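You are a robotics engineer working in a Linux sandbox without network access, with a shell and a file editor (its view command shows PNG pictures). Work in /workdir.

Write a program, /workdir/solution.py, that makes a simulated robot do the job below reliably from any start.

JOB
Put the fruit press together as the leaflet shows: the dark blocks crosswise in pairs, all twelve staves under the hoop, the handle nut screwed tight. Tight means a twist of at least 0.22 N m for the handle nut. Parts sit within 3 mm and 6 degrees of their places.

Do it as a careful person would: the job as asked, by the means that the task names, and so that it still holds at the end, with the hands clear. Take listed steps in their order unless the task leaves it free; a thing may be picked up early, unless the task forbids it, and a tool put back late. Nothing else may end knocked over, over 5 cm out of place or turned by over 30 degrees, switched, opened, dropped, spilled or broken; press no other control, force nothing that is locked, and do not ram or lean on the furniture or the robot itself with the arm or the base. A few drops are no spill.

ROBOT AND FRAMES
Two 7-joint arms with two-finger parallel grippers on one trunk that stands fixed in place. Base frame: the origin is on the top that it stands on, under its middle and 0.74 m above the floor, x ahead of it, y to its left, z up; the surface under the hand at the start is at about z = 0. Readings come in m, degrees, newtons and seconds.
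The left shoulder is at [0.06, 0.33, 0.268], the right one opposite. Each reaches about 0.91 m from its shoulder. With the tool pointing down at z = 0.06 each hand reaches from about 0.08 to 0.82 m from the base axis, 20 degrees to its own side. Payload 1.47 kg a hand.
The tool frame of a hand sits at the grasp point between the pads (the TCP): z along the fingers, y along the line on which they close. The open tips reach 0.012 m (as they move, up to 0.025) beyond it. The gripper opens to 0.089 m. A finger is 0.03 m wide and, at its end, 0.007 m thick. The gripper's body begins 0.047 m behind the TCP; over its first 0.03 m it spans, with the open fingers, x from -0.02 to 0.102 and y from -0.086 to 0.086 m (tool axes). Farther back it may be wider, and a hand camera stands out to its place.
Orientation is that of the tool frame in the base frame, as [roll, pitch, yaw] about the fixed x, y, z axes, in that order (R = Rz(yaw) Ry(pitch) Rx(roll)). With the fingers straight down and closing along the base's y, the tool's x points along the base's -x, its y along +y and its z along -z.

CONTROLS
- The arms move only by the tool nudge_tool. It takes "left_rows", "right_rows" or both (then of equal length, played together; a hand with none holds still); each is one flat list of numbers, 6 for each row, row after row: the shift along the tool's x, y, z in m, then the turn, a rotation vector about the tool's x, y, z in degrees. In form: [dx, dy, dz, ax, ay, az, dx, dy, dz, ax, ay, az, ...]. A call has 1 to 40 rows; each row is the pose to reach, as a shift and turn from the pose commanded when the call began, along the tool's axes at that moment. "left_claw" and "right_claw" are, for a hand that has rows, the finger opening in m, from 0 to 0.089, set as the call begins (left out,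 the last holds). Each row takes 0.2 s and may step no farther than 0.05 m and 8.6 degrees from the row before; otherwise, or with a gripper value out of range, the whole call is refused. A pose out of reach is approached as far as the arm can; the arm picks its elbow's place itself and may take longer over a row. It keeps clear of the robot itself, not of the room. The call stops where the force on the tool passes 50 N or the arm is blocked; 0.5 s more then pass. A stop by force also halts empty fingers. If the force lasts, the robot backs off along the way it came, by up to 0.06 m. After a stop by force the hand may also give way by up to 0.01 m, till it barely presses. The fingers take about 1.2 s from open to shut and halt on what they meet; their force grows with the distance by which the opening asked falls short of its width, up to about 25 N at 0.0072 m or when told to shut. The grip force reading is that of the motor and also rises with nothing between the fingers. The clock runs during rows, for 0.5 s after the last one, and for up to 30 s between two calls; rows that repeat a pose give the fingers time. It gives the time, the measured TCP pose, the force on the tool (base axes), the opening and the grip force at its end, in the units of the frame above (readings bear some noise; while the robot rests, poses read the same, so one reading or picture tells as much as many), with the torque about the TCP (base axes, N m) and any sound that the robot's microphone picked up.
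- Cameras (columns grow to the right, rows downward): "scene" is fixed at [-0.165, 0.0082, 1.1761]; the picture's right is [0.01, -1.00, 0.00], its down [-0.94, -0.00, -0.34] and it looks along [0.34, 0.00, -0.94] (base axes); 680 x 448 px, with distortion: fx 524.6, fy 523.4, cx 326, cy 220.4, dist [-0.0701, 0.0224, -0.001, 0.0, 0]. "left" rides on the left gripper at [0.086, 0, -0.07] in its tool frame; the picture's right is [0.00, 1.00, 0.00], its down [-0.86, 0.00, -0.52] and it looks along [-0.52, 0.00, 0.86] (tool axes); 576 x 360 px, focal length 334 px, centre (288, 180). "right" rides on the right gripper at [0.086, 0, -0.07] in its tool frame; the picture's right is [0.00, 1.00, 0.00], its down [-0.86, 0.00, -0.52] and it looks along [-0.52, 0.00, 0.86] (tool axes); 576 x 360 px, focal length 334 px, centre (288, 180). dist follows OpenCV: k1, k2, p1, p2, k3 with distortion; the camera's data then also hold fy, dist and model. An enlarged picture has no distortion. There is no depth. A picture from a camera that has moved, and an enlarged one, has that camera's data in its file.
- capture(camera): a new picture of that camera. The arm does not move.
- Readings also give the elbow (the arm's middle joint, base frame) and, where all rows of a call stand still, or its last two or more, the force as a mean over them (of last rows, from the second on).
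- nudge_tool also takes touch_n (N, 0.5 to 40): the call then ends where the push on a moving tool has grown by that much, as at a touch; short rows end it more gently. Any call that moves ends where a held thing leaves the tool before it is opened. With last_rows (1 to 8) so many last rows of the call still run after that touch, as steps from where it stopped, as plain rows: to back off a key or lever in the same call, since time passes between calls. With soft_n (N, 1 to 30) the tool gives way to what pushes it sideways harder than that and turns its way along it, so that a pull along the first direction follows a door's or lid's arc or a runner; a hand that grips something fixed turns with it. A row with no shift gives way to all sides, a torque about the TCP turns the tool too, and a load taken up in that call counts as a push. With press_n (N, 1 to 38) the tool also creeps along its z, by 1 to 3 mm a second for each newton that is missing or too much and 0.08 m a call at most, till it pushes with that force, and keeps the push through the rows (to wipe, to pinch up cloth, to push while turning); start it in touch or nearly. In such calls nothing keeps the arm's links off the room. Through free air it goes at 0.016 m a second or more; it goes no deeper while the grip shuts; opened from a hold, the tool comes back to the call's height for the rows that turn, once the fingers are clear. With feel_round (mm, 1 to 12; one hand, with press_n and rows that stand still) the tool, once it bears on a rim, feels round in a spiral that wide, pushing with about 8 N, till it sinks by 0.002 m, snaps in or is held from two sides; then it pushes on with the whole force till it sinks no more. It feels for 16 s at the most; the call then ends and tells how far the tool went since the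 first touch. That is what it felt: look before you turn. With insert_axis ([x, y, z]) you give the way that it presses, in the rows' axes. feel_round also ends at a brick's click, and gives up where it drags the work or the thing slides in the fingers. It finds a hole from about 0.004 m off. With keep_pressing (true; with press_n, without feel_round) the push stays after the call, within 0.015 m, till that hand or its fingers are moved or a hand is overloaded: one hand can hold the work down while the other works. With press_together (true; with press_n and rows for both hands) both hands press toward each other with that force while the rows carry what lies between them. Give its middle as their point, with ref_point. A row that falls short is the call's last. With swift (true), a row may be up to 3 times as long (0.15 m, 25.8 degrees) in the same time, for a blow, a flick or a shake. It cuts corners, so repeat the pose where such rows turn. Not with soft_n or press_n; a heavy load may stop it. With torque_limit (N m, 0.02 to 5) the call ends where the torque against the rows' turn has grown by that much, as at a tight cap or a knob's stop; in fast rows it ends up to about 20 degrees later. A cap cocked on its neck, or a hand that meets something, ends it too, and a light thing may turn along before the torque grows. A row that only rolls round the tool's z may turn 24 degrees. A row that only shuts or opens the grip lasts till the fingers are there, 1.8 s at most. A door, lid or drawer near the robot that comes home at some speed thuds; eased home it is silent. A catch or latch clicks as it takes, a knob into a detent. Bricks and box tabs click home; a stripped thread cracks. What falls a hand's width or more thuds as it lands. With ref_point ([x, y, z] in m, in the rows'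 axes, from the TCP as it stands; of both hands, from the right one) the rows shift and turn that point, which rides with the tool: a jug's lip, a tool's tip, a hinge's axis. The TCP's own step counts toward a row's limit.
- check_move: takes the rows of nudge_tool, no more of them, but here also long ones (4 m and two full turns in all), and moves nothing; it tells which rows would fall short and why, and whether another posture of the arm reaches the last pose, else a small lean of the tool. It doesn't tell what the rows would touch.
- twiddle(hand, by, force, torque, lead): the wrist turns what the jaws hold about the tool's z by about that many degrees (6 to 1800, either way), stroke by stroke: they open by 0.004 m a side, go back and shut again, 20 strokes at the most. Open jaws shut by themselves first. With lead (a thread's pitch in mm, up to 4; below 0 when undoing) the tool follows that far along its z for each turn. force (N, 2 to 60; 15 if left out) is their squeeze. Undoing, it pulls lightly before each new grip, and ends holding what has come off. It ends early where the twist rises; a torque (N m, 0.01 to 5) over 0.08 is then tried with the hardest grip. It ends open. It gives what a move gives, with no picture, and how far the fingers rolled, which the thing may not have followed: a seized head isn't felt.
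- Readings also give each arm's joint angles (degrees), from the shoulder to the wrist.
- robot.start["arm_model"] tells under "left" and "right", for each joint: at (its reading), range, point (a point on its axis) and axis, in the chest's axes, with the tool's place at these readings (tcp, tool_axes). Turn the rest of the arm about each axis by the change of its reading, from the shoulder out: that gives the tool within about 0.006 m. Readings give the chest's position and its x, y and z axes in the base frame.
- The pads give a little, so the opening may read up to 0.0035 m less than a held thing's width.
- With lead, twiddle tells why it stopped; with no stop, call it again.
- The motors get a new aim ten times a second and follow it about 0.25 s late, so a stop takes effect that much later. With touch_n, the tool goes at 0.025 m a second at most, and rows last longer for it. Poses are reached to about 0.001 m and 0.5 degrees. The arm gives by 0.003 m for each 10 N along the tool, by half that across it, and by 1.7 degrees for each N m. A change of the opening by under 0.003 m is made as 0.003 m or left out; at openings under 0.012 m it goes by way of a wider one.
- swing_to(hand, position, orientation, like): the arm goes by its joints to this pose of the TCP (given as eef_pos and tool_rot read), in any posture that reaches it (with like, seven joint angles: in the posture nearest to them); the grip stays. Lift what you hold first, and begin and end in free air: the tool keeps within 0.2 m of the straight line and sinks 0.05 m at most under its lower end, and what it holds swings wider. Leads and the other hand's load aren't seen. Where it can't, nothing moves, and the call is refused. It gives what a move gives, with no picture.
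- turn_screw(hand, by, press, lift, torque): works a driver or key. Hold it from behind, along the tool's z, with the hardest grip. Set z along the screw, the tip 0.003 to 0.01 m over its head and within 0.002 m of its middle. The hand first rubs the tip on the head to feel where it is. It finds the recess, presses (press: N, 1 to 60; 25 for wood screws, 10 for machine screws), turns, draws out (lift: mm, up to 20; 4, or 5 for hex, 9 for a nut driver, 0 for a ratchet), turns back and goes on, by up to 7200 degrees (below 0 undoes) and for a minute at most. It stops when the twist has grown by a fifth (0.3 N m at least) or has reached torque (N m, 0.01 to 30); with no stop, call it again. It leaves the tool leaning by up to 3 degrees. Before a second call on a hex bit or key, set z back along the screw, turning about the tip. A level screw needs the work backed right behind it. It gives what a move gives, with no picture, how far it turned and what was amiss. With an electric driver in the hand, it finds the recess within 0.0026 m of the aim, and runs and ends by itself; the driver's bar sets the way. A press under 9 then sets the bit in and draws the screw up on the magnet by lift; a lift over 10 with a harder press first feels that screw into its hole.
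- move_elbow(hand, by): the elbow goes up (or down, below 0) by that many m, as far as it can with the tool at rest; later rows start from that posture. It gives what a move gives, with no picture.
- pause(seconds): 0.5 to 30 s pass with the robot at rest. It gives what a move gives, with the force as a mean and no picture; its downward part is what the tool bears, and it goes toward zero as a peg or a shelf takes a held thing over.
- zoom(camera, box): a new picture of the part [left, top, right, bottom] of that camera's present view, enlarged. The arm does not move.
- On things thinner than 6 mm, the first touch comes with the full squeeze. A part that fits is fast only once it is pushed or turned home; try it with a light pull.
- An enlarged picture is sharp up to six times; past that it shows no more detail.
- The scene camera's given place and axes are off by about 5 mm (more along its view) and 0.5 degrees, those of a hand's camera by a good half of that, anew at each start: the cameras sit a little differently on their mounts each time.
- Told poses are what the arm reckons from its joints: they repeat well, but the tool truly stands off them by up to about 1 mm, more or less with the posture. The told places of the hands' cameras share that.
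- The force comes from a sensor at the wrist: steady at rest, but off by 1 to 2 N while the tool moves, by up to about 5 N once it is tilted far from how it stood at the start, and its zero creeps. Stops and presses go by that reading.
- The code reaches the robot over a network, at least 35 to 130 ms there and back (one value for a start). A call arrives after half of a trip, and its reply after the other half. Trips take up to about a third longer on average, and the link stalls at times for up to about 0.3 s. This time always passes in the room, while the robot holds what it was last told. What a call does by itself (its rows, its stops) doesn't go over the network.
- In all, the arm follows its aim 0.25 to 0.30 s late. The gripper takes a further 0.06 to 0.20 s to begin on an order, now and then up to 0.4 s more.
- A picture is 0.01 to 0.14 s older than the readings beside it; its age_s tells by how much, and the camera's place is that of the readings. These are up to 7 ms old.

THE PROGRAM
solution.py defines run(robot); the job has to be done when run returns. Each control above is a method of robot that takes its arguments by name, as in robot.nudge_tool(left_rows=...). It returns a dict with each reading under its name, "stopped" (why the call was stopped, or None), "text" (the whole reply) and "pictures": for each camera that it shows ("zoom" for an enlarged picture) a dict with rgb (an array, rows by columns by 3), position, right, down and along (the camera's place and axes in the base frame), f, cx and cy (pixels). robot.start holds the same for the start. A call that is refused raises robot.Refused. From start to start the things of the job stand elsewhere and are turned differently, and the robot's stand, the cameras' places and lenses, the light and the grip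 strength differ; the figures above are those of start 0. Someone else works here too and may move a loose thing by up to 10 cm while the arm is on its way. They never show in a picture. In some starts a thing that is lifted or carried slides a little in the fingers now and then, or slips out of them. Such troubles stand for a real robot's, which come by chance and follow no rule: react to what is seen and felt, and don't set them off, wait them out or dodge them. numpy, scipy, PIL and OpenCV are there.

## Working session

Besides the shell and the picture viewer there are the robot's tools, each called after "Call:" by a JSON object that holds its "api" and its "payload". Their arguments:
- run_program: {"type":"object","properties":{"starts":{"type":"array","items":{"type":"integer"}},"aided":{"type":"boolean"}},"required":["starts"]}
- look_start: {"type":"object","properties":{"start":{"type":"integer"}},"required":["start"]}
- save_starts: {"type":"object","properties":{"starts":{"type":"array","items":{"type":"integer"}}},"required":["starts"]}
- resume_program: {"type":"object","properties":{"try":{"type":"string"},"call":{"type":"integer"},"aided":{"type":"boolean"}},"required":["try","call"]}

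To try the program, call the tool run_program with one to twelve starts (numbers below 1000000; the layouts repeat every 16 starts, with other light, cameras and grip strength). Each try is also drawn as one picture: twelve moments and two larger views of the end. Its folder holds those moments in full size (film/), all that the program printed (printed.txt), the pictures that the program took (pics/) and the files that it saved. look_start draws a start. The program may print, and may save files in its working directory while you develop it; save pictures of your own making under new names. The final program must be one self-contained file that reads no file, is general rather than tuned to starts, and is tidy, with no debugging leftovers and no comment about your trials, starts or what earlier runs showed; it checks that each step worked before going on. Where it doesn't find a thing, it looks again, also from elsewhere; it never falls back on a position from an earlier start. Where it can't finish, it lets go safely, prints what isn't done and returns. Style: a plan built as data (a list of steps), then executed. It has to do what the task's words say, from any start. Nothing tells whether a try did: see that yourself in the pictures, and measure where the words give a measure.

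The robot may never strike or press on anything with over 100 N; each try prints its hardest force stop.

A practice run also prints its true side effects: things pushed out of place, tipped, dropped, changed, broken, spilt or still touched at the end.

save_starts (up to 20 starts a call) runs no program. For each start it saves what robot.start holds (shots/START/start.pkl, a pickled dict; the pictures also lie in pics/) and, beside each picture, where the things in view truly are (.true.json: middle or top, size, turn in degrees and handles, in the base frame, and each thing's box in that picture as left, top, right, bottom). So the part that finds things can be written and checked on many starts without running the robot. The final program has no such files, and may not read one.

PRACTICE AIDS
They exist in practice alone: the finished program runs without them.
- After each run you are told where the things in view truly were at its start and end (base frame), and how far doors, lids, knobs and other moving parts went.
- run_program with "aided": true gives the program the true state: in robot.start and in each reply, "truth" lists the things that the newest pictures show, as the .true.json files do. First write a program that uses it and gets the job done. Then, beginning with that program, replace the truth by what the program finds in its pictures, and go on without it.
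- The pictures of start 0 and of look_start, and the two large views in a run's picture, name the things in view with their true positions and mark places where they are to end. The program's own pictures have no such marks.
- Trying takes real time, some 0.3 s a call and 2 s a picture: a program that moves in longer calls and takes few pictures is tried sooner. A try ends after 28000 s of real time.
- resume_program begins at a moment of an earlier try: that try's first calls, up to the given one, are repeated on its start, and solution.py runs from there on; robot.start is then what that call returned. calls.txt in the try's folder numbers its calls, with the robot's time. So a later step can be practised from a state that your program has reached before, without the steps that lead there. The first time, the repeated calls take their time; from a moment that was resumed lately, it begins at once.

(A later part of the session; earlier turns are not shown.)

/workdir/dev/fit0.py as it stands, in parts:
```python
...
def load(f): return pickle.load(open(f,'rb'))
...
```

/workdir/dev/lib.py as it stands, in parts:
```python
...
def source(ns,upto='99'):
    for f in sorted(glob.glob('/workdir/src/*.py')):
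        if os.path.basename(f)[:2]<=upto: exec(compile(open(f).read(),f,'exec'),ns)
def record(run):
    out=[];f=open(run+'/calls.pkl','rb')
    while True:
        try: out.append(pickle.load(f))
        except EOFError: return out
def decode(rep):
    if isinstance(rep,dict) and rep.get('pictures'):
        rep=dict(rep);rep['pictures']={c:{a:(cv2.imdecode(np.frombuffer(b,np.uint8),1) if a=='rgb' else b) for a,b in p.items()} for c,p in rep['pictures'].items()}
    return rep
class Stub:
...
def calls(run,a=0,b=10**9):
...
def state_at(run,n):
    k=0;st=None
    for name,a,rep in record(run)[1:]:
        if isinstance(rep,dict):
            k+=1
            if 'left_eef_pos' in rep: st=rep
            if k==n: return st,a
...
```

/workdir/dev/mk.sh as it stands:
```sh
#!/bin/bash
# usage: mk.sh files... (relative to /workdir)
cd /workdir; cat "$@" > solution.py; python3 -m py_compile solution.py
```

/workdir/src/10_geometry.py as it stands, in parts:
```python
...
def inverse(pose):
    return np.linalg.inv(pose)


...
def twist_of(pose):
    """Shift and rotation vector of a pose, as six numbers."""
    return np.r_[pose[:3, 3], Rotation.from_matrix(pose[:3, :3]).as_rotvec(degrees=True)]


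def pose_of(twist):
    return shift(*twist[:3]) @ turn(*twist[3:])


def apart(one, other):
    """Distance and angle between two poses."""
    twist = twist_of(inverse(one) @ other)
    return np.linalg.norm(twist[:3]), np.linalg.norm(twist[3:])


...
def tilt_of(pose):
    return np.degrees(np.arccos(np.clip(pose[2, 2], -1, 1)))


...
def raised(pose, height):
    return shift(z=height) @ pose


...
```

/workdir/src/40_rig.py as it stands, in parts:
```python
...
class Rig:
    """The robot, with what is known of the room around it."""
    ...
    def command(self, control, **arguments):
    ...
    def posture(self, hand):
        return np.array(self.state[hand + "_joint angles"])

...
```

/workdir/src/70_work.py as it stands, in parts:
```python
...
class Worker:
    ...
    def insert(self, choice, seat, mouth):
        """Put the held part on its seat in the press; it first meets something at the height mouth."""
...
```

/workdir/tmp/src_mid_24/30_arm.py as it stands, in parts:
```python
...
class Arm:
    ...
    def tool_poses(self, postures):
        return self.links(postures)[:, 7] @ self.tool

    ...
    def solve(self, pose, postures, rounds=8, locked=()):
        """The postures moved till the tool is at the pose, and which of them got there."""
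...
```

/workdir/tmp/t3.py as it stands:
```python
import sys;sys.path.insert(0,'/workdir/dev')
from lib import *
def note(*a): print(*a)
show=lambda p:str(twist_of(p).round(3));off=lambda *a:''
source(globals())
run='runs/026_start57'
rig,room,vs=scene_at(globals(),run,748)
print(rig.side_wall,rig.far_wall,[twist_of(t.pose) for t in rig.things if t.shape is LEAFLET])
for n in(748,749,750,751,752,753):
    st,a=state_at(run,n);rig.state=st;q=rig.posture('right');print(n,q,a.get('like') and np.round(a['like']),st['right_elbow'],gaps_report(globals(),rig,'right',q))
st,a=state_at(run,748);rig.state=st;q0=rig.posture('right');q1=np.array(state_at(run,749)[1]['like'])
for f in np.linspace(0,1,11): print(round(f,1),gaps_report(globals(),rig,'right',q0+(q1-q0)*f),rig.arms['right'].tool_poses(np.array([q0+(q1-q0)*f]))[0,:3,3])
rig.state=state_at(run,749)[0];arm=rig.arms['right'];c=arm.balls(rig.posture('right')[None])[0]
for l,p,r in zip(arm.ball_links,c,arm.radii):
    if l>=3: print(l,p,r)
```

```bash
cd /workdir && export OMP_NUM_THREADS=1 OPENBLAS_NUM_THREADS=1 && cat > tmp/t6.py <<'E'
import sys;sys.path.insert(0,'/workdir/dev')
from lib import *
def note(*a): print(*a)
source(globals())
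run='runs/026_start57'
rec=record(run);rig=Rig(Stub(decode(rec[0][2])));arm=rig.arms['right']
print(arm.range)
for n in (749,751,753):
    q0=np.array(state_at(run,n-1)[0]['right_joint angles']);st,a=state_at(run,n);qb=np.array(st['right_joint angles']);like=np.array(a['like'])
    goal=arm.tool_poses(like[None])[0]
    print(n,q0,qb,like.round(1),goal[:3,3],st['text'][-400:] if n==749 else '')
    for t in (1,1.5,2,2.5,3,3.5,4,5,6,7):
        q=q0+t*(qb-q0);p=arm.tool_poses(q[None])[0];print('  ',t,q.round(),p[:3,3].round(3),np.round(apart(p,goal),3))
rows=pickle.load(open('tmp/swings.pkl','rb'))
far=[r for r in rows if not r['stop'] and np.abs(r['q1']-r['like']).max()>5]
print(len(rows),len(far))
for r in far: print(r['run'],r['n'],r['h'][0],r['like'].round(),(r['q1']-r['like']).round(),round(r['dt'],1))
E
python3 tmp/t6.py 2>&1 | head -120
```

```text
[[-175.  175.]
 [-116.  118.]
 [-175.  175.]
 [  -3.  181.]
 [-175.  175.]
 [ -95.  178.]
 [-175.  175.]]
749 [ 56.2  -1.5 -61.7 129.5  17.5  83.1  35. ] [ 47.8 -25.6 -46.6 148.1  -5.3  63.4  65.7] [ 31.4  -7.2   1.3 142.8 -34.5  72.2 141.7] [ 0.368  -0.2749  0.1473] ht_joint angles: [47.8, -25.6, -46.6, 148.1, -5.3, 63.4, 65.7]
right_elbow: [0.0248, -0.4249, 0.5481]
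the right forearm leant on something, up to 17 N
chest position: [-0.0001, 0.0, 0.2681]
chest axes: [[1.0, 0.0, -0.0001], [0.0, 1.0, -0.0001], [0.0001, 0.0001, 1.0]]
stops so far: 1
stopped (right hand): the arm was blocked (forearm on something outside); the commanded pose is now the measured one
   1 [ 48. -26. -47. 148.  -5.  63.  66.] [ 0.346 -0.287  0.147] [ 0.025 65.501]
   1.5 [ 44. -38. -39. 157. -17.  54.  81.] [ 0.35  -0.275  0.155] [ 0.019 57.141]
   2 [ 39. -50. -32. 167. -28.  44.  96.] [ 0.356 -0.255  0.176] [ 0.037 54.111]
   2.5 [ 35. -62. -24. 176. -40.  34. 112.] [ 0.356 -0.231  0.204] [ 0.073 58.65 ]
   3 [ 31. -74. -16. 185. -51.  24. 127.] [ 0.345 -0.204  0.226] [ 0.109 68.59 ]
   3.5 [ 27. -86.  -9. 195. -62.  14. 142.] [ 0.327 -0.179  0.23 ] [ 0.133 79.716]
   4 [ 23. -98.  -1. 204. -74.   4. 158.] [ 0.314 -0.162  0.207] [ 0.139 88.531]
   5 [  14. -122.   14.  222.  -96.  -15.  188.] [ 0.333 -0.192  0.095] [ 0.104 91.676]
   6 [   6. -146.   29.  241. -119.  -35.  219.] [ 0.382 -0.333 -0.032] [ 0.19  77.582]
   7 [  -3. -170.   44.  260. -142.  -55.  250.] [ 0.371 -0.503 -0.124] [ 0.354 73.14 ]
751 [ 47.5 -26.1 -45.5 147.9  -5.6  64.3  66.2] [ 45.3 -27.6 -42.  150.2  -9.2  62.   72.1] [ 48.6  -7.4 -15.6 142.6 -36.1  73.4 143.2] [ 0.368  -0.2749  0.1473] 
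   1 [ 45. -28. -42. 150.  -9.  62.  72.] [ 0.344 -0.288  0.147] [ 0.027 60.43 ]
   1.5 [ 44. -28. -40. 151. -11.  61.  75.] [ 0.344 -0.289  0.146] [ 0.028 57.963]
   2 [ 43. -29. -38. 152. -13.  60.  78.] [ 0.344 -0.29   0.144] [ 0.029 55.522]
   2.5 [ 42. -30. -37. 154. -15.  59.  81.] [ 0.344 -0.291  0.143] [ 0.029 53.118]
   3 [ 41. -31. -35. 155. -16.  57.  84.] [ 0.344 -0.292  0.143] [ 0.029 50.763]
   3.5 [ 40. -31. -33. 156. -18.  56.  87.] [ 0.345 -0.293  0.142] [ 0.03 48.47]
   4 [ 39. -32. -32. 157. -20.  55.  90.] [ 0.346 -0.293  0.142] [ 0.03  46.254]
   5 [ 36. -34. -28. 159. -24.  53.  96.] [ 0.347 -0.295  0.141] [ 0.029 42.118]
   6 [ 34. -35. -24. 162. -27.  51. 102.] [ 0.349 -0.295  0.141] [ 0.029 38.5  ]
   7 [ 32. -37. -21. 164. -31.  48. 107.] [ 0.35  -0.296  0.141] [ 0.028 35.56 ]
753 [ 41.1 -26.9 -36.7 149.4  -7.3  64.1  71. ] [ 33.5  -7.2  -0.8 142.9 -34.7  72.1 141.7] [ 31.4  -7.2   1.3 142.8 -34.5  72.2 141.7] [ 0.368  -0.2749  0.1473] 
   1 [ 34.  -7.  -1. 143. -35.  72. 142.] [ 0.368 -0.275  0.147] [0.001 0.29 ]
   1.5 [ 30.   3.  17. 140. -48.  76. 177.] [ 0.386 -0.222  0.138] [ 0.057 26.097]
   2 [ 26.  12.  35. 136. -62.  80. 212.] [ 0.386 -0.134  0.122] [ 0.144 49.632]
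   2.5 [ 22.  22.  53. 133. -76.  84. 248.] [ 0.355 -0.024  0.112] [ 0.253 72.398]
   3 [ 18.  32.  71. 130. -90.  88. 283.] [0.294 0.09  0.136] [ 0.373 97.367]
   3.5 [  14.   42.   89.  127. -103.   92.  318.] [0.228 0.185 0.216] [  0.486 126.786]
   4 [  11.   52.  107.  123. -117.   96.  354.] [0.191 0.234 0.356] [  0.578 160.897]
   5 [   3.   72.  143.  117. -144.  104.  424.] [0.308 0.106 0.682] [  0.659 128.193]
   6 [  -5.   91.  179.  110. -172.  112.  495.] [ 0.565 -0.322  0.724] [  0.611 112.208]
   7 [ -12.  111.  215.  104. -199.  120.  566.] [ 0.582 -0.746  0.345] [  0.554 172.508]
3520 235
021_start40 3 r [  37.   -2.   -0.   91.   10.  104. -141.] [ 7.  0. -6. -0. -0.  0.  0.] 1.3
021_start40 16 r [  30.    6.   30.  111.   -0.   64. -100.] [-5.  0.  5.  0. -1. -0.  1.] 4.4
021_start40 18 r [ 21.   4.  30. 114.  -5.  65. 123.] [ 8. -0. -9. -0.  1.  0. -1.] 6.8
021_start40 50 l [ 62.  -9.  -0. 131. -32.  70. 121.] [-7.  0.  7.  0.  1. -0. -1.] 2.1
021_start40 254 r [ 21.   5.   1.  98.  23.  71. -53.] [-9.  0. 10. -0. -1. -0.  1.] 1.8
021_start40 283 l [ -21.    4.   -2.  132.   14.   50. -126.] [ 7.  0. -7. -0.  1.  0. -1.] 2.6
021_start40 292 l [  17.   -3.   16.  117.    7.   76. -150.] [-8.  0.  8. -0.  0.  0.  0.] 2.3
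021_start40 293 l [  18.    1.   16.  123.    7.   66. -150.] [-8.  0.  8.  0. -0.  0.  0.] 1.7
021_start40 765 l [ 20.  -3.  -7. 106.  -3.  76.  -9.] [-10.   0.  10.  -0.   1.   0.  -0.] 1.5
021_start40 766 l [ 57.   2.  17. 123.  -1.  55.  30.] [-17.   0.  17.  -0.  -1.   0.   1.] 2.4
021_start40 783 l [ 77.  -6.  -0. 106.   0.  80.  77.] [-7. -0.  7. -0.  1.  0. -1.] 5.1
021_start40 784 l [ 77.   4.  -0. 130.   0.  47.  77.] [-9.  0.  9.  0. -1. -0.  1.] 1.4
021_start41 13 l [-24.  -4. -30.  96.  -2.  88. -54.] [ 5. -0. -5. -0. -0.  0.  0.] 9.3
021_start41 73 l [ 28.  -4.  -0. 129.   6.  66.  25.] [-6. -0.  6.  0.  1. -0. -0.] 1.5
021_start41 140 l [-24.  -4. -30.  96.  -2.  88. -54.] [ 5. -0. -5.  0. -0. -0.  0.] 14.1
021_start43 29 l [  43.    5.   15.  112.    2.   64. -103.] [-8.  0.  9.  0. -1. -0.  1.] 7.0
021_start43 31 l [ 43.  11.  15. 106.  -0.  62. -52.] [-5.  0.  6. -0. -1.  0.  1.] 3.6
021_start43 36 l [ 66.   2.   4. 138. -32.  71. 149.] [-5.  0.  5. -0.  0.  0. -0.] 2.8
021_start43 48 l [ 67.  -5.  -0. 130. -39.  49.  92.] [-6. -0.  6.  0.  1. -0. -0.] 2.1
021_start43 71 l [ 66.   2.   4. 139. -32.  71. 149.] [-7.  0.  7. -0. -0.  0.  0.] 1.1
021_start43 116 l [ 65.   6.   1. 109. -34.  73. 109.] [-9.  0.  9. -0. -1.  0.  1.] 1.6
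021_start43 205 l [ 67. -25.  -0. 145. -30.  74. 124.] [-5. -0.  5.  0.  2. -1. -2.] 1.6
021_start43 308 l [  -2.    3.   -4.  136.   70.   43. -120.] [ 7.  0. -8. -0.  0.  1. -0.] 2.5
021_start43 317 l [  28.   -6.   15.  142.   76.   34. -110.] [-6. -0.  6.  0.  0.  0. -0.] 1.3
021_start43 706 r [-24.  -5.   0. 140.   0.  44.  21.] [ 7.  0. -7. -0. -1.  0.  1.] 4.1
021_start44 14 r [ 34.   8.  30. 110.  -2.  61. -46.] [-5.  0.  5.  0. -1.  0.  1.] 2.9
021_start44 16 r [ 34.   2.  30. 116.   2.  63. -98.] [-8.  0.  8. -0. -0.  0.  0.] 4.3
021_start44 164 l [ 54.  -3.  -0. 129. -18.  79. -29.] [-5.  0.  5. -0.  0. -0. -0.] 1.6
021_start44 346 r [ 51.   1.   0. 102.  -0.  77.  -9.] [-7. -0.  7. -0.  0. -0. -0.] 1.7
021_start44 347 r [ 51.   2.  -0. 110.  -0.  67.  -9.] [-8.  0.  8. -0. -0. -0. -0.] 0.9
022_start41 72 l [ 28.  -4.  -0. 129.   6.  66.  25.] [-7. -0.  6.  0.  0.  0. -0.] 2.3
022_start41 589 r [  52.   15.    5.   99.   -2.   66. -144.] [-5.  0.  6.  0. -2. -0.  1.] 5.6
022_start44 231 r [ 50.  -5.  16. 119.   2.  66. -26.] [-5. -0.  5.  0.  0.  0. -0.] 1.7
022_start44 243 r [ 35.  -5.   0. 128.  -1.  58. -51.] [-6.  0.  6. -0.  1.  0. -1.] 1.5
022_start44 296 r [ 51.   1.   0. 102.  -0.  77. -10.] [-7.  0.  7. -0.  0.  0. -0.] 1.8
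022_start44 297 r [ 51.   2.  -0. 110.  -0.  67. -10.] [-7.  0.  7. -0. -0.  0.  0.] 1.0
022_start44 493 l [136. -14. -58. 152. 102.  -3.  62.] [-5.  1.  5.  1. -2.  1.  3.] 2.2
022_start44 519 l [ 73.  -6.   0. 110.  -8.  63.  31.] [-5.  0.  5. -0.  1.  0. -0.] 3.8
022_start44 527 l [ 73.  -3.   0. 117.  -0.  66. -17.] [-6. -0.  6.  0.  0.  0. -0.] 3.4
022_start44 528 l [ 73.   6.   0. 128.  -0.  46. -17.] [-7.  0.  7. -0. -1.  0.  1.] 1.2
023_start45 300 r [ 52.   4.   0. 105.  -0.  71. 112.] [-9.  0.  9.  0. -1. -0.  1.] 2.4
023_start45 443 l [ 52.  -3.  -0. 115.  -0.  68. -98.] [-5. -0.  5.  0.  1.  0. -1.] 2.3
023_start45 444 l [ 52.  -0.   0. 122.  -0.  58. -98.] [-6. -0.  6. -0.  0.  0. -0.] 1.1
023_start46 72 l [   3.   -4.  -19.  130.   10.   61. -131.] [ 9. -0. -9. -0. -1. -0.  1.] 2.4
023_start46 73 l [   3.    2.  -18.  134.   13.   52. -135.] [ 9.  0. -9.  0.  1.  0. -0.] 1.8
023_start46 129 l [ 52.   2.   0. 108.  -8.  79. -36.] [-5. -0.  5.  0. -0. -0.  0.] 2.4
023_start46 130 l [ 51.   5.   0. 115.  -8.  69. -35.] [-5. -0.  5.  0. -1. -0.  1.] 1.7
023_start46 236 l [ 19.   4.  -0. 118.   0.  58. 108.] [ 10.  -0. -10.   0.   1.  -0.  -1.] 2.3
023_start46 479 r [  9.  -2.   3. 150. -91.  33. 132.] [ 21.   0. -20.   0.  -1.   1.   1.] 2.6
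023_start46 532 r [ 30.  -2.  20. 109.   1.  73. -71.] [-5. -0.  5.  0.  0. -0. -0.] 4.2
023_start46 533 r [ 30.   0.  21. 117.  -0.  63. -70.] [-5.  0.  5. -0.  0.  0. -0.] 1.0
023_start46 554 r [  45.    0.    5.  117.   -0.   62. -131.] [-11.   0.  11.  -0.  -0.   0.   0.] 5.8
023_start46 561 r [  45.    0.    5.  117.   -0.   62. -151.] [-9. -0.  9.  0. -0. -0.  0.] 5.6
023_start46 568 r [104.   1. -54. 117.   1.  62.   8.] [-64.  -0.  65.   0.  -1.  -0.   1.] 3.3
023_start47 14 r [ 39.   4.  15. 114.   2.  61. -56.] [-5. -0.  5.  0. -0. -0.  0.] 2.5
023_start47 16 r [  39.   -2.   15.  120.    4.   63. -107.] [-6.  0.  6. -0.  0.  0. -0.] 4.2
023_start47 18 r [ 31.  -3.  15. 121.  -2.  63. 117.] [-7.  0.  7. -0.  0.  0. -0.] 7.0
023_start47 20 r [ 31.   3.  15. 115.  -4.  61.  68.] [-7.  0.  8. -0. -0.  0.  0.] 3.5
023_start47 74 l [ 23.   3.  16. 108.   7.  79.  37.] [-9. -0.  9.  0. -0. -0.  0.] 2.2
023_start47 75 l [ 23.   5.  16. 115.   7.  69.  36.] [-8.  0.  9.  0. -1. -0.  1.] 1.7
023_start47 219 l [  51.   -1.   -0.  101.    0.   80. -129.] [-7.  0.  7. -0. -0.  0.  0.] 1.8
023_start47 220 l [  51.   -0.   -0.  111.    0.   70. -129.] [-7.  0.  7. -0. -0. -0.  0.] 0.9
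023_start47 405 r [ 13.   0.  -0. 122.   0.  58. -71.] [-11.   0.  11.  -0.  -0.   0.   0.] 1.9
023_start47 503 r [ 40.  -1.  15. 101.  11.  78. -82.] [-7.  0.  7. -0.  0.  0. -0.] 5.6
023_start47 508 r [ 50.   2.   0. 119.   0.  59. 110.] [-7. -0.  7.  0. -0. -0.  0.] 7.5
023_start47 512 r [ 50.  -1.   0. 110. -12.  72.  99.] [-8.  0.  8. -0.  0. -0. -0.] 1.2
023_start47 513 r [ 50.   2.   0. 118. -12.  62. 101.] [-8.  0.  8. -0. -0.  0.  0.] 0.9
023_start47 569 r [ 60.  19.  -0.  77.  21.  79. -78.] [-4.  0.  5. -0. -2. -0.  1.] 1.0
023_start48 22 r [ 55.  -5.   0. 107. -21.  93. 126.] [-8.  0.  8. -0.  1. -0. -1.] 7.1
023_start48 27 l [ 35.   3.  15. 115.  -4.  64. 121.] [ 5. -0. -5.  0.  1. -0. -0.] 4.1
023_start48 29 l [  43.    5.   15.  112.    2.   64. -103.] [-7.  0.  8.  0. -1. -0.  1.] 6.9
023_start48 73 l [  53.    5.   -0.  102.    9.   80. -130.] [-7. -0.  7.  0. -1. -0.  1.] 1.4
023_start48 87 l [   5.   -0.   33.  133.   27.   87. -153.] [ 13.  -0. -13.   0.   0.  -0.  -0.] 1.9
```

```bash
cd /workdir && export OMP_NUM_THREADS=1 OPENBLAS_NUM_THREADS=1 && cat > tmp/t6.py <<'E'
import sys;sys.path.insert(0,'/workdir/dev')
from lib import *
def note(*a): print(*a)
source(globals())
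run='runs/026_start57'
rec=record(run);rig=Rig(Stub(decode(rec[0][2])));arm=rig.arms['right']
n=749
q0=np.array(state_at(run,n-1)[0]['right_joint angles']);st,a=state_at(run,n);qb=np.array(st['right_joint angles']);like=np.array(a['like'])
p0,p1,pb=arm.tool_poses(np.array([q0,like,qb]))
print('joint line')
for t in np.linspace(0,1,11):
    q=q0+t*(like-q0);p=arm.tool_poses(q[None])[0];print(round(t,1),q.round(),p[:3,3].round(3),round(tilt_of(p)),np.round(apart(p,pb),3))
print('cart line')
tw=twist_of(inverse(p0)@p1);q=q0[None]
for t in np.linspace(0,1,11):
    p=p0@pose_of(tw*t);q,ok=arm.solve(p,q);print(round(t,1),q[0].round(),p[:3,3].round(3),round(tilt_of(p)),np.round(apart(p,pb),3))
print(qb,pb[:3,3],tilt_of(pb))
rows=pickle.load(open('tmp/swings.pkl','rb'))
far=[r for r in rows if not r['stop'] and np.abs(r['q1']-r['like'])[[1,3,4,5,6]].max()>6]
for r in far: print(r['run'],r['n'],r['h'][0],r['q0'].round(),r['like'].round(),(r['q1']-r['like']).round(),round(r['dt'],1))
E
python3 tmp/t6.py 2>&1 | head -120
```

```text
joint line
0.0 [ 56.  -2. -62. 130.  18.  83.  35.] [ 0.371 -0.286  0.168] 144 [ 0.033 19.758]
0.1 [ 54.  -2. -55. 131.  12.  82.  46.] [ 0.359 -0.286  0.159] 146 [ 0.018 16.942]
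0.2 [ 51.  -3. -49. 132.   7.  81.  56.] [ 0.351 -0.286  0.152] 148 [ 0.007 17.808]
0.3 [ 49.  -3. -43. 133.   2.  80.  67.] [ 0.345 -0.288  0.146] 149 [ 0.002 21.742]
0.4 [ 46.  -4. -37. 135.  -3.  79.  78.] [ 0.341 -0.289  0.142] 150 [ 0.007 27.31 ]
0.5 [ 44.  -4. -30. 136.  -8.  78.  88.] [ 0.341 -0.291  0.139] 150 [ 0.01  33.583]
0.6 [ 41.  -5. -24. 137. -14.  77.  99.] [ 0.343 -0.291  0.138] 149 [ 0.01  40.117]
0.7 [ 39.  -5. -18. 139. -19.  75. 110.] [ 0.347 -0.29   0.139] 148 [ 0.009 46.687]
0.8 [ 36.  -6. -11. 140. -24.  74. 120.] [ 0.353 -0.287  0.14 ] 146 [ 0.009 53.165]
0.9 [ 34.  -7.  -5. 141. -29.  73. 131.] [ 0.36  -0.282  0.143] 143 [ 0.015 59.461]
1.0 [ 31.  -7.   1. 143. -34.  72. 142.] [ 0.368 -0.275  0.147] 140 [ 0.025 65.501]
cart line
0.0 [ 56.  -2. -62. 130.  18.  83.  35.] [ 0.371 -0.286  0.168] 144 [ 0.033 19.758]
0.1 [ 58. -11. -59. 134.   8.  76.  49.] [ 0.37  -0.285  0.166] 151 [ 0.031 11.73 ]
0.2 [ 55. -17. -53. 138.   0.  71.  62.] [ 0.37  -0.284  0.164] 157 [0.03  5.257]
0.3 [ 53. -19. -47. 141.  -6.  68.  73.] [ 0.37  -0.283  0.162] 163 [0.029 7.78 ]
0.4 [ 51. -21. -41. 143. -12.  65.  84.] [ 0.37  -0.282  0.16 ] 168 [ 0.028 15.371]
0.5 [ 49. -21. -35. 145. -17.  64.  94.] [ 0.369 -0.281  0.158] 169 [ 0.027 23.555]
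0.6 [ 48. -20. -30. 146. -22.  64. 105.] [ 0.369 -0.279  0.156] 166 [ 0.026 31.879]
0.7 [ 47. -18. -26. 146. -27.  65. 115.] [ 0.369 -0.278  0.154] 160 [ 0.025 40.256]
0.8 [ 47. -16. -22. 146. -31.  67. 125.] [ 0.369 -0.277  0.151] 154 [ 0.025 48.658]
0.9 [ 48. -12. -18. 144. -34.  70. 134.] [ 0.368 -0.276  0.149] 147 [ 0.025 57.075]
1.0 [ 49.  -7. -16. 143. -36.  73. 143.] [ 0.368 -0.275  0.147] 140 [ 0.025 65.501]
[ 47.8 -25.6 -46.6 148.1  -5.3  63.4  65.7] [ 0.346  -0.287   0.1465] 161.3011663689091
025_start52 234 l [ 72. -30.   1. 138.  11.  58. -36.] [ 96. -62. -14. 131.   7.  50. -78.] [ -59.   34.   14.  -31. -131. -127.  140.] 5.7
025_start52 235 l [  36.  -28.    0.  100. -124.  -78.   61.] [ 60. -22.   0. 119. -61. -11.   9.] [ -3.   4.   4. -20. -78.  -2.  80.] 2.3
```

```bash
cd /workdir && export OMP_NUM_THREADS=1 OPENBLAS_NUM_THREADS=1 && cat > tmp/t6.py <<'E'
import sys;sys.path.insert(0,'/workdir/dev')
from lib import *
def note(*a): print(*a)
source(globals())
rig=Rig(Stub(pickle.load(open('shots/0/start.pkl','rb'))))
rows=pickle.load(open('tmp/swings.pkl','rb'))
r=[x for x in rows if not x['stop'] and x['last']=='swing_to']
print(len(r))
out=[]
for x in r:
    arm=rig.arms[x['h']];d=np.abs(x['q1']-x['q0']);T=arm.tool_poses(np.linspace(x['q0'],x['q1'],21))
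    L=np.linalg.norm(np.diff(T[:,:3,3],axis=0),axis=1).sum();A=sum(apart(a,b)[1] for a,b in zip(T,T[1:]))
    out.append((d.max(),d.argmax()+1,L,A,x['dt'],x['run'],x['n']))
out.sort()
for o in out[::max(1,len(out)//130)]: print('%5.0f J%d L %.2f A %4.0f dt %.1f %s %d'%o)
E
python3 tmp/t6.py 2>&1 | head -150
```

```text
1188
    0 J1 L 0.00 A    0 dt 0.9 023_start45 483
    5 J7 L 0.05 A    0 dt 0.9 026_start57 630
    6 J6 L 0.06 A    0 dt 1.1 026_start56 296
    7 J6 L 0.06 A    0 dt 1.7 026_start56 68
    8 J6 L 0.06 A    0 dt 0.9 021_start40 84
    8 J6 L 0.06 A    0 dt 1.0 026_start52 239
    9 J7 L 0.06 A    1 dt 0.9 026_start57 79
    9 J6 L 0.06 A    0 dt 1.8 026_start57 621
    9 J6 L 0.06 A    0 dt 1.1 025_start52 52
    9 J5 L 0.06 A    1 dt 1.3 026_start52 725
    9 J4 L 0.06 A    0 dt 1.0 022_start44 645
    9 J6 L 0.06 A    0 dt 0.9 025_start54 63
    9 J7 L 0.06 A    1 dt 1.0 023_start49 139
    9 J6 L 0.06 A    0 dt 1.8 023_start49 70
   10 J6 L 0.06 A    0 dt 1.0 026_start57 421
   10 J6 L 0.06 A    0 dt 1.8 023_start48 386
   10 J6 L 0.06 A    1 dt 0.9 021_start43 345
   10 J6 L 0.06 A    0 dt 0.9 025_start54 497
   10 J6 L 0.06 A    0 dt 1.1 026_start56 403
   10 J6 L 0.06 A    0 dt 1.0 021_start44 375
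   10 J6 L 0.06 A    0 dt 1.1 026_start56 415
   10 J6 L 0.06 A    0 dt 1.0 026_start56 475
   10 J6 L 0.06 A    0 dt 1.1 023_start45 444
   10 J4 L 0.06 A    0 dt 1.0 025_start55 402
   10 J6 L 0.06 A    0 dt 1.0 023_start48 435
   10 J6 L 0.06 A    0 dt 1.1 023_start45 405
   10 J6 L 0.06 A    0 dt 1.7 021_start44 127
   10 J6 L 0.06 A    0 dt 0.9 025_start53 332
   10 J4 L 0.06 A    0 dt 0.9 026_start57 300
   10 J6 L 0.06 A    0 dt 1.7 023_start47 178
   10 J6 L 0.06 A    0 dt 1.0 024_start51 504
   10 J4 L 0.06 A    0 dt 1.0 026_start58 507
   10 J6 L 0.06 A    0 dt 1.0 021_start40 241
   10 J6 L 0.06 A    0 dt 0.9 022_start44 408
   10 J6 L 0.06 A    1 dt 1.8 021_start40 453
   10 J6 L 0.06 A    0 dt 1.0 025_start53 596
   10 J6 L 0.06 A    0 dt 1.0 026_start57 719
   10 J6 L 0.06 A    0 dt 1.1 023_start50 518
   10 J4 L 0.06 A    0 dt 1.0 025_start53 683
   11 J4 L 0.06 A    0 dt 1.0 025_start52 185
   11 J6 L 0.06 A    0 dt 0.9 021_start43 721
   11 J6 L 0.06 A    0 dt 1.0 022_start44 601
   11 J4 L 0.06 A    0 dt 1.0 021_start40 54
   11 J6 L 0.06 A    0 dt 1.1 026_start56 755
   11 J6 L 0.06 A    0 dt 1.0 021_start41 117
   11 J6 L 0.06 A    0 dt 1.1 023_start45 89
   12 J4 L 0.06 A    0 dt 1.0 026_start60 346
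   12 J6 L 0.06 A    0 dt 1.0 021_start41 99
   12 J3 L 0.06 A    0 dt 1.0 026_start60 156
   13 J3 L 0.06 A    0 dt 1.0 021_start44 145
   13 J4 L 0.11 A   17 dt 1.1 025_start53 47
   13 J4 L 0.06 A    0 dt 1.1 026_start52 613
   14 J4 L 0.06 A    0 dt 1.2 021_start41 25
   15 J5 L 0.06 A    0 dt 1.1 026_start52 714
   17 J7 L 0.11 A   30 dt 1.1 025_start53 197
   18 J1 L 0.18 A   30 dt 2.0 026_start56 67
   19 J6 L 0.12 A    0 dt 1.3 026_start57 523
   20 J6 L 0.12 A    0 dt 1.2 025_start55 321
   21 J6 L 0.12 A    0 dt 1.3 026_start60 277
   22 J4 L 0.12 A    0 dt 1.2 026_start58 460
   23 J1 L 0.09 A    2 dt 1.7 023_start48 45
   24 J6 L 0.31 A   50 dt 1.3 026_start56 525
   25 J2 L 0.16 A   20 dt 1.3 026_start57 650
   26 J1 L 0.17 A   30 dt 1.5 025_start55 355
   26 J3 L 0.44 A   45 dt 1.4 026_start60 803
   27 J7 L 0.24 A    2 dt 2.1 026_start57 620
   28 J1 L 0.14 A   54 dt 1.3 022_start44 584
   29 J3 L 0.08 A   45 dt 1.4 026_start52 196
   29 J3 L 0.19 A   49 dt 1.6 023_start48 223
   31 J4 L 0.15 A    2 dt 1.5 023_start46 458
   32 J2 L 0.24 A   54 dt 1.5 022_start44 165
   32 J1 L 0.49 A   70 dt 1.6 024_start53 45
   33 J1 L 0.16 A   54 dt 1.4 022_start44 552
   34 J6 L 0.20 A    0 dt 1.5 024_start51 689
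   35 J1 L 0.21 A   24 dt 1.4 026_start60 525
   36 J4 L 0.20 A   31 dt 1.5 025_start53 270
   37 J2 L 0.41 A   39 dt 2.3 025_start55 451
   38 J7 L 0.34 A    9 dt 2.3 024_start51 28
   39 J4 L 0.05 A   36 dt 1.6 023_start48 82
   39 J7 L 0.40 A   12 dt 2.0 026_start52 31
   40 J1 L 0.18 A   20 dt 1.8 026_start58 14
   41 J2 L 0.10 A   55 dt 1.6 021_start44 164
   43 J2 L 0.33 A   41 dt 1.7 026_start56 174
   44 J1 L 0.51 A   90 dt 2.5 024_start52 41
   45 J2 L 0.50 A   53 dt 1.6 021_start40 255
   46 J1 L 0.56 A   21 dt 2.7 023_start49 25
   47 J7 L 0.48 A   23 dt 2.8 023_start45 14
   48 J7 L 0.22 A   61 dt 1.7 023_start49 45
   49 J1 L 0.24 A   46 dt 2.0 024_start52 18
   50 J1 L 0.24 A   45 dt 1.8 024_start54 18
   51 J7 L 0.36 A  136 dt 2.6 026_start57 211
   53 J7 L 0.52 A   23 dt 2.0 026_start56 14
   54 J1 L 0.45 A  123 dt 2.1 025_start52 92
   54 J1 L 0.57 A  125 dt 1.9 023_start48 697
   57 J7 L 0.30 A   91 dt 1.9 025_start53 395
   57 J7 L 0.45 A  148 dt 1.9 022_start41 119
   59 J7 L 0.17 A   84 dt 2.1 026_start57 136
   61 J7 L 0.29 A   81 dt 2.0 026_start58 120
   62 J7 L 0.59 A   26 dt 2.9 025_start54 25
   64 J7 L 0.70 A   21 dt 2.1 026_start56 26
   65 J7 L 0.09 A   71 dt 2.3 026_start52 249
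   66 J1 L 0.35 A   75 dt 2.1 026_start56 780
   67 J1 L 0.58 A   69 dt 2.2 024_start51 864
   68 J7 L 0.69 A   21 dt 2.9 021_start41 26
   70 J7 L 0.31 A   45 dt 2.2 026_start58 209
   71 J4 L 0.34 A   60 dt 2.1 025_start53 162
   73 J7 L 0.29 A  120 dt 2.5 025_start55 401
   75 J7 L 0.43 A  147 dt 2.3 021_start44 73
   77 J7 L 0.42 A   28 dt 2.4 026_start60 87
   79 J7 L 0.23 A   69 dt 2.3 021_start40 815
   83 J7 L 0.41 A  148 dt 2.5 022_start41 132
   85 J1 L 0.51 A  112 dt 2.6 026_start52 169
   88 J7 L 0.15 A   93 dt 2.5 026_start60 345
   90 J7 L 0.16 A   65 dt 2.5 021_start44 447
   92 J7 L 0.07 A   90 dt 2.6 024_start51 17
   96 J7 L 0.48 A  197 dt 2.6 023_start47 97
  103 J7 L 0.36 A  146 dt 2.8 026_start57 149
  110 J7 L 0.22 A   67 dt 3.1 026_start58 735
  118 J7 L 0.11 A  120 dt 3.1 026_start57 233
  122 J7 L 0.06 A   97 dt 3.2 022_start44 612
  127 J7 L 0.18 A  140 dt 3.3 026_start56 402
  130 J7 L 0.12 A  122 dt 3.5 026_start58 374
  146 J7 L 0.39 A  130 dt 4.1 024_start51 503
  158 J7 L 0.27 A  149 dt 4.0 023_start50 119
  170 J7 L 0.24 A  226 dt 4.2 026_start56 230
  178 J7 L 0.28 A  144 dt 5.1 026_start58 43
  190 J7 L 0.13 A  209 dt 4.5 023_start47 438
  204 J7 L 0.18 A  230 dt 4.7 026_start57 58
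  217 J7 L 0.16 A  250 dt 5.1 025_start55 528
  226 J7 L 0.17 A  226 dt 5.2 023_start47 568
  236 J7 L 0.10 A  250 dt 5.4 026_start58 312
  244 J7 L 0.08 A  250 dt 5.6 026_start60 774
```

```bash
cd /workdir && export OMP_NUM_THREADS=1 OPENBLAS_NUM_THREADS=1 && cat > tmp/t6.py <<'E'
import sys;sys.path.insert(0,'/workdir/dev')
from lib import *
def note(*a): print(*a)
source(globals())
for run in sorted(glob.glob('runs/0*')):
    if not os.path.exists(run+'/calls.pkl'): continue
    try: rec=record(run)
    except Exception as e: continue
    prev=None;n=0
    for name,k,rep in rec:
        if not isinstance(rep,dict): continue
        if name=='swing_to' and rep['stopped'] and k.get('like'):
            h=k['hand'];q=np.array(rep[h+'_joint angles']);q0=np.array(prev[h+'_joint angles']);l=np.array(k['like'])
            t=(q-q0)@(l-q0)/((l-q0)@(l-q0))
            print(run[5:],n,h[0],'w',prev[h+'_opening'],'t %.2f'%t,'move',(l-q0).round(),'dev',(q-q0-t*(l-q0)).round(),rep['stopped'][20:70])
        if 'left_eef_pos' in rep: prev=rep
        n+=1
E
python3 tmp/t6.py 2>&1 | head -150; du -sh runs; df -h . | tail -1
```

```text
022_start44 541 l w 0.0288 t 0.93 move [-22.   5.   4.  -6.  29.  19.  14.] dev [-0. -0.  0.  1.  1. -1. -1.]  the held thing left the tool; the commanded pose 
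023_start47 562 r w 0.0309 t 0.79 move [ 25.  33. -16. -15.  -2. -15. 234.] dev [-0.  0.  2. -1. -7.  2.  0.] : the held thing left the tool; the commanded pose
025_start53 679 r w 0.02 t 0.00 move [ 28.  34.  -1. -39.  -0.   5.  -3.] dev [-0.  0.  0.  0.  0. -0. -0.] : the held thing left the tool; the commanded pose
026_start56 789 r w 0.0439 t 1.03 move [-47.  35.  26. -18.  21. -15.   4.] dev [-0. -0.  1. -0. -0.  1. -1.] : the held thing left the tool; the commanded pose
026_start57 749 r w 0.0313 t 0.33 move [-25.  -6.  63.  13. -52. -11. 107.] dev [ -0. -22.  -6.  14.  -6. -16.  -4.] : the arm was blocked (forearm on something outsid
026_start57 751 r w 0.0313 t 0.07 move [  1.  19.  30.  -5. -30.   9.  77.] dev [-2. -3.  1.  3. -1. -3.  0.] : the arm was blocked (forearm on something outsid
2.5G	runs
/dev/vda        252G  4.0G   78G   5% /
```

```bash
cd /workdir && export OMP_NUM_THREADS=1 OPENBLAS_NUM_THREADS=1 && cat > tmp/p_sw.py <<'E'
def run(robot):
    np.set_printoptions(precision=1,suppress=True)
    rig=Rig(robot)
    A=np.array([56.2,-1.5,-61.7,129.5,17.5,83.1,35.]);B=np.array([31.4,-7.2,1.3,142.8,-34.5,72.2,141.7])
    h='right';arm=rig.arms[h]
    A[0]+=D1;B[0]+=D1
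    def sw(q):
        p=arm.tool_poses(q[None])[0];t=rig.state['clock']
        r=rig.command('swing_to',hand=h,position=p[:3,3].tolist(),orientation=Rotation.from_matrix(p[:3,:3]).as_euler('xyz',degrees=True).tolist(),like=q.tolist())
        print(round(t,1),r['clock'],rig.posture(h),p[:3,3]*1000,r['stopped'])
    up=arm.solve(raised(arm.tool_poses(A[None])[0],.1),[A])[0][0]
    sw(up);sw(A);sw(B)
D1=10
E
dev/mk.sh src/[1-4]* tmp/p_sw.py; python3 - <<'E'
import json
for L in range(16):
    t=json.load(open(f'/workdir/shots/{L}/pics/000_scene.true.json'))['things']
    print(L,[(x['name'][:8],[round(v,2) for v in x.get('centre',x.get('top',[0,0]))[:2]]) for x in t if 'stave' not in x['name'] and x.get('centre',x.get('top',[0,0]))[1]<-0.1])
E
```

```text
0 []
1 []
2 []
3 []
4 []
5 []
6 []
7 []
8 []
9 []
10 [('press pa', [0.37, -0.27])]
11 []
12 []
13 []
14 []
15 []
```

Call:
{"api": "run_program", "payload": {"starts": [0], "aided": true}}

```text
start 0: the program ran to its end; ended at 7 s after 3 calls; force stops 0; side effects: none; picture: runs/027_start0/film.png
truly, at the start (base frame, m): press pan middle [0.368, -0.07, 0.068], turned -90.0 degrees; oak stave middle [0.433, 0.184, 0.056], turned -6.0 degrees; oak stave middle [0.427, 0.134, 0.056], turned -6.0 degrees; oak stave middle [0.422, 0.085, 0.056], turned -6.0 degrees; oak stave middle [0.489, 0.178, 0.056], turned -6.0 degrees; oak stave middle [0.483, 0.128, 0.056], turned -6.0 degrees; oak stave middle [0.478, 0.079, 0.056], turned -6.0 degrees; oak stave middle [0.426, -0.24, 0.056], turned 2.0 degrees; oak stave middle [0.427, -0.29, 0.056], turned 2.0 degrees; oak stave middle [0.429, -0.34, 0.056], turned 2.0 degrees; oak stave middle [0.482, -0.238, 0.056], turned 2.0 degrees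; oak stave middle [0.483, -0.288, 0.056], turned 2.0 degrees; oak stave middle [0.485, -0.338, 0.056], turned 2.0 degrees; dark press block middle [0.476, 0.385, 0.013], turned -148.0 degrees; dark press block middle [0.35, 0.141, 0.013], turned -97.0 degrees; dark press block middle [0.449, 0.286, 0.013], turned 111.0 degrees
truly, at the end (base frame, m): press pan middle [0.368, -0.07, 0.068], turned -90.0 degrees; oak stave middle [0.433, 0.184, 0.056], turned -6.0 degrees; oak stave middle [0.427, 0.134, 0.056], turned -6.0 degrees; oak stave middle [0.422, 0.085, 0.056], turned -6.0 degrees; oak stave middle [0.489, 0.178, 0.056], turned -6.0 degrees; oak stave middle [0.483, 0.128, 0.056], turned -6.0 degrees; oak stave middle [0.478, 0.079, 0.056], turned -6.0 degrees; oak stave middle [0.426, -0.24, 0.056], turned 2.0 degrees; oak stave middle [0.427, -0.29, 0.056], turned 2.0 degrees; oak stave middle [0.429, -0.34, 0.056], turned 2.0 degrees; oak stave middle [0.482, -0.238, 0.056], turned 2.0 degrees; oak stave middle [0.483, -0.288, 0.056], turned 2.0 degrees; oak stave middle [0.485, -0.338, 0.056], turned 2.0 degrees; dark press block middle [0.476, 0.385, 0.013], turned -148.0 degrees; dark press block middle [0.35, 0.141, 0.013], turned -97.0 degrees; dark press block middle [0.449, 0.286, 0.013], turned 111.0 degrees
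0.0 3.2 [ 66.5 -13.8 -58.2 119.7  10.8  96.4  47.7] [ 358.5 -232.8  268.1] None
3.2 4.2 [ 65.8  -1.3 -61.4 129.4  17.8  83.4  34.8] [ 358.5 -232.8  168.1] None
4.2 7.1 [ 46.6  -7.4  -3.9 142.9 -34.9  72.4 142. ] [ 353.9 -222.3  147.4] None
```

View /workdir/runs/027_start0/film.png

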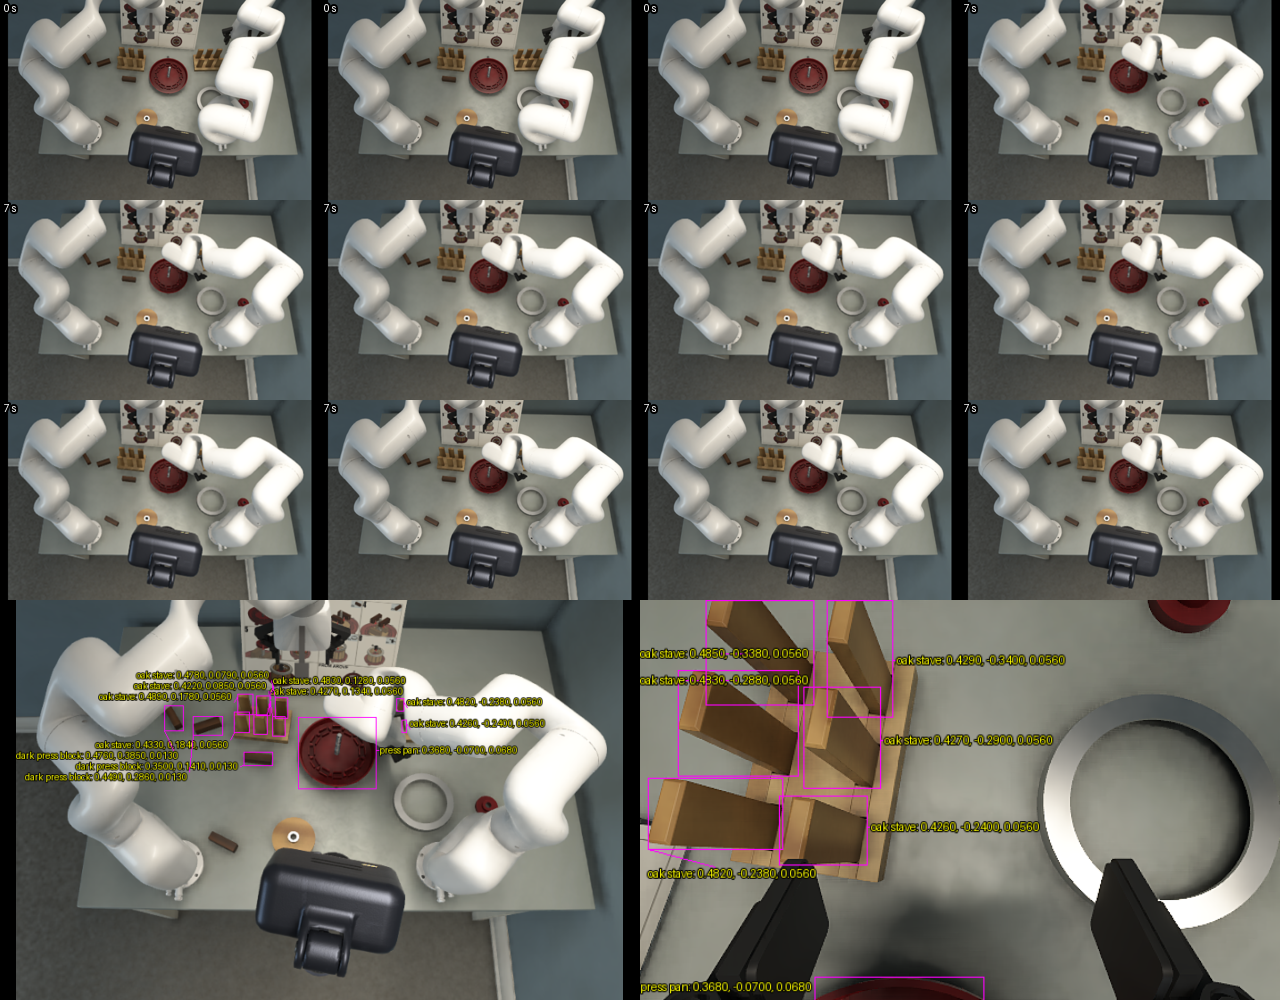

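```bash
cd /workdir && export OMP_NUM_THREADS=1 OPENBLAS_NUM_THREADS=1 && python3 tmp/t3.py | head -22; sed -n 745,754p runs/026_start57/calls.txt | cut -c1-330
```

```text
-0.5090000000000001 0.72 [array([0.5725, 0.1483, 0.    , 0.    , 0.    , 0.    ])]
748 [ 56.2  -1.5 -61.7 129.5  17.5  83.1  35. ] None [0.1081, -0.3409, 0.562] [(32, 'side', 0), (62, 'pole', 4), (178, 'far', 0)]
749 [ 47.8 -25.6 -46.6 148.1  -5.3  63.4  65.7] [ 31.  -7.   1. 143. -34.  72. 142.] [0.0248, -0.4249, 0.5481] [(-37, 'side', 0), (61, 'pole', 4), (188, 'nut', 6)]
750 [ 47.5 -26.1 -45.5 147.9  -5.6  64.3  66.2] None [0.023, -0.4258, 0.547] [(-38, 'side', 0), (60, 'pole', 4), (192, 'nut', 6)]
751 [ 45.3 -27.6 -42.  150.2  -9.2  62.   72.1] [ 49.  -7. -16. 143. -36.  73. 143.] [0.014, -0.4269, 0.546] [(-38, 'side', 0), (62, 'pole', 5), (190, 'nut', 6)]
752 [ 41.1 -26.9 -36.7 149.4  -7.3  64.1  71. ] None [0.0092, -0.4159, 0.5479] [(-28, 'side', 0), (72, 'pole', 5), (199, 'nut', 6)]
753 [ 33.5  -7.2  -0.8 142.9 -34.7  72.1 141.7] [ 31.  -7.   1. 143. -34.  72. 142.] [0.0728, -0.3222, 0.565] [(75, 'side', 0), (131, 'leaflet', 6), (170, 'rack', 6)]
0.0 [(32, 'side', 0), (62, 'pole', 4), (178, 'far', 0)] [ 0.3708 -0.2863  0.1681]
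0.1 [(41, 'side', 0), (61, 'pole', 4), (179, 'far', 0)] [ 0.3594 -0.2855  0.159 ]
0.2 [(46, 'side', 0), (68, 'pole', 4), (181, 'nut', 6)] [ 0.3506 -0.2861  0.1516]
0.3 [(48, 'side', 0), (64, 'pole', 4), (175, 'nut', 6)] [ 0.3446 -0.2876  0.1459]
0.4 [(50, 'side', 0), (61, 'pole', 5), (171, 'nut', 6)] [ 0.3413 -0.2893  0.1418]
0.5 [(53, 'side', 0), (70, 'pole', 4), (169, 'nut', 6)] [ 0.3408 -0.2906  0.1392]
0.6 [(57, 'side', 0), (62, 'pole', 5), (161, 'leaflet', 6)] [ 0.3428 -0.2911  0.1382]
0.7 [(61, 'side', 0), (66, 'pole', 4), (147, 'leaflet', 6)] [ 0.3469 -0.2902  0.1386]
0.8 [(65, 'pole', 6), (65, 'side', 0), (137, 'leaflet', 6)] [ 0.3529 -0.2874  0.1403]
0.9 [(62, 'pole', 5), (70, 'side', 0), (132, 'leaflet', 6)] [ 0.3601 -0.2824  0.1433]
1.0 [(76, 'side', 0), (130, 'leaflet', 6), (170, 'rack', 6)] [ 0.368  -0.2749  0.1473]
3 [ 0.0018 -0.394   0.4485] 0.052
3 [ 0.0092 -0.3997  0.4832] 0.052
3 [ 0.0165 -0.4054  0.5179] 0.052
3 [ 0.0239 -0.411   0.5526] 0.052
745 1257.8 s capture
746 1259.4 s nudge_tool
747 1261.0 s nudge_tool
748 1262.8 s nudge_tool
749 1264.6 s swing_to
750 1265.5 s nudge_tool
751 1266.9 s swing_to
752 1268.6 s nudge_tool
753 1271.2 s swing_to
754 1271.2 s capture
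```

```bash
cd /workdir && export OMP_NUM_THREADS=1 OPENBLAS_NUM_THREADS=1 && cat > tmp/t6.py <<'E'
import sys;sys.path.insert(0,'/workdir/dev')
from lib import *
def note(*a): print(*a)
source(globals())
rig=Rig(Stub(pickle.load(open('shots/0/start.pkl','rb'))))
rows=pickle.load(open('tmp/swings.pkl','rb'))
def dev(arm,a,b):
    T=arm.tool_poses(np.linspace(a,b,3));return apart(T[1],T[0]@pose_of(twist_of(inverse(T[0])@T[2])/2))
def pieces(arm,a,b,lim,dl):
    d,an=dev(arm,a,b)
    if an<lim and d<dl: return 1
    m=(a+b)/2;return pieces(arm,a,m,lim,dl)+pieces(arm,m,b,lim,dl)
D=np.array([dev(rig.arms[x['h']],x['q0'],x['like']) for x in rows])
print(np.percentile(D,[50,75,90,95,99],axis=0))
for lim,dl in((8,1),(5,1),(4,1),(3,1),(4,.05),(4,.03)): print(lim,dl,np.mean([pieces(rig.arms[x['h']],x['q0'],x['like'],lim,dl) for x in rows]))
for x in rows:
    if x['stop']:
        arm=rig.arms[x['h']];t=(x['q1']-x['q0'])[6]/(x['like']-x['q0'])[6];T=arm.tool_poses(np.array([x['q0'],x['like'],x['q1'],x['q0']+t*(x['like']-x['q0'])]))
        print(x['run'],x['n'],round(t,2),np.round(dev(arm,x['q0'],x['like']),3),'joint',np.round(apart(T[2],T[3]),3),'cart',np.round(min((apart(T[2],T[0]@pose_of(twist_of(inverse(T[0])@T[1])*s))[::-1] for s in np.linspace(0,1,101)))[::-1],3))
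E
python3 tmp/t6.py 2>&1 | head -150
```

```text
[[  0.0056   0.4449]
 [  0.0275   3.2306]
 [  0.058   18.3163]
 [  0.0839 179.9335]
 [  0.1217 179.9986]]
8 1 1.1642045454545455
5 1 1.2375
4 1 1.2951704545454545
3 1 1.3795454545454546
4 0.05 1.3644886363636364
4 0.03 1.4633522727272728
022_start44 541 0.88 [0.013 1.793] joint [0.002 2.738] cart [0.004 0.586]
023_start47 562 0.79 [  0.014 178.975] joint [0.005 7.872] cart [ 0.054 51.076]
025_start53 679 0.03 [0.027 0.101] joint [0.008 0.95 ] cart [0.001 0.101]
026_start56 789 0.85 [0.019 2.597] joint [0.02  5.955] cart [0.001 0.598]
026_start57 749 0.29 [ 0.036 19.842] joint [ 0.001 21.14 ] cart [0.03  4.743]
026_start57 751 0.08 [0.015 9.818] joint [0.002 3.278] cart [0.005 0.648]
```

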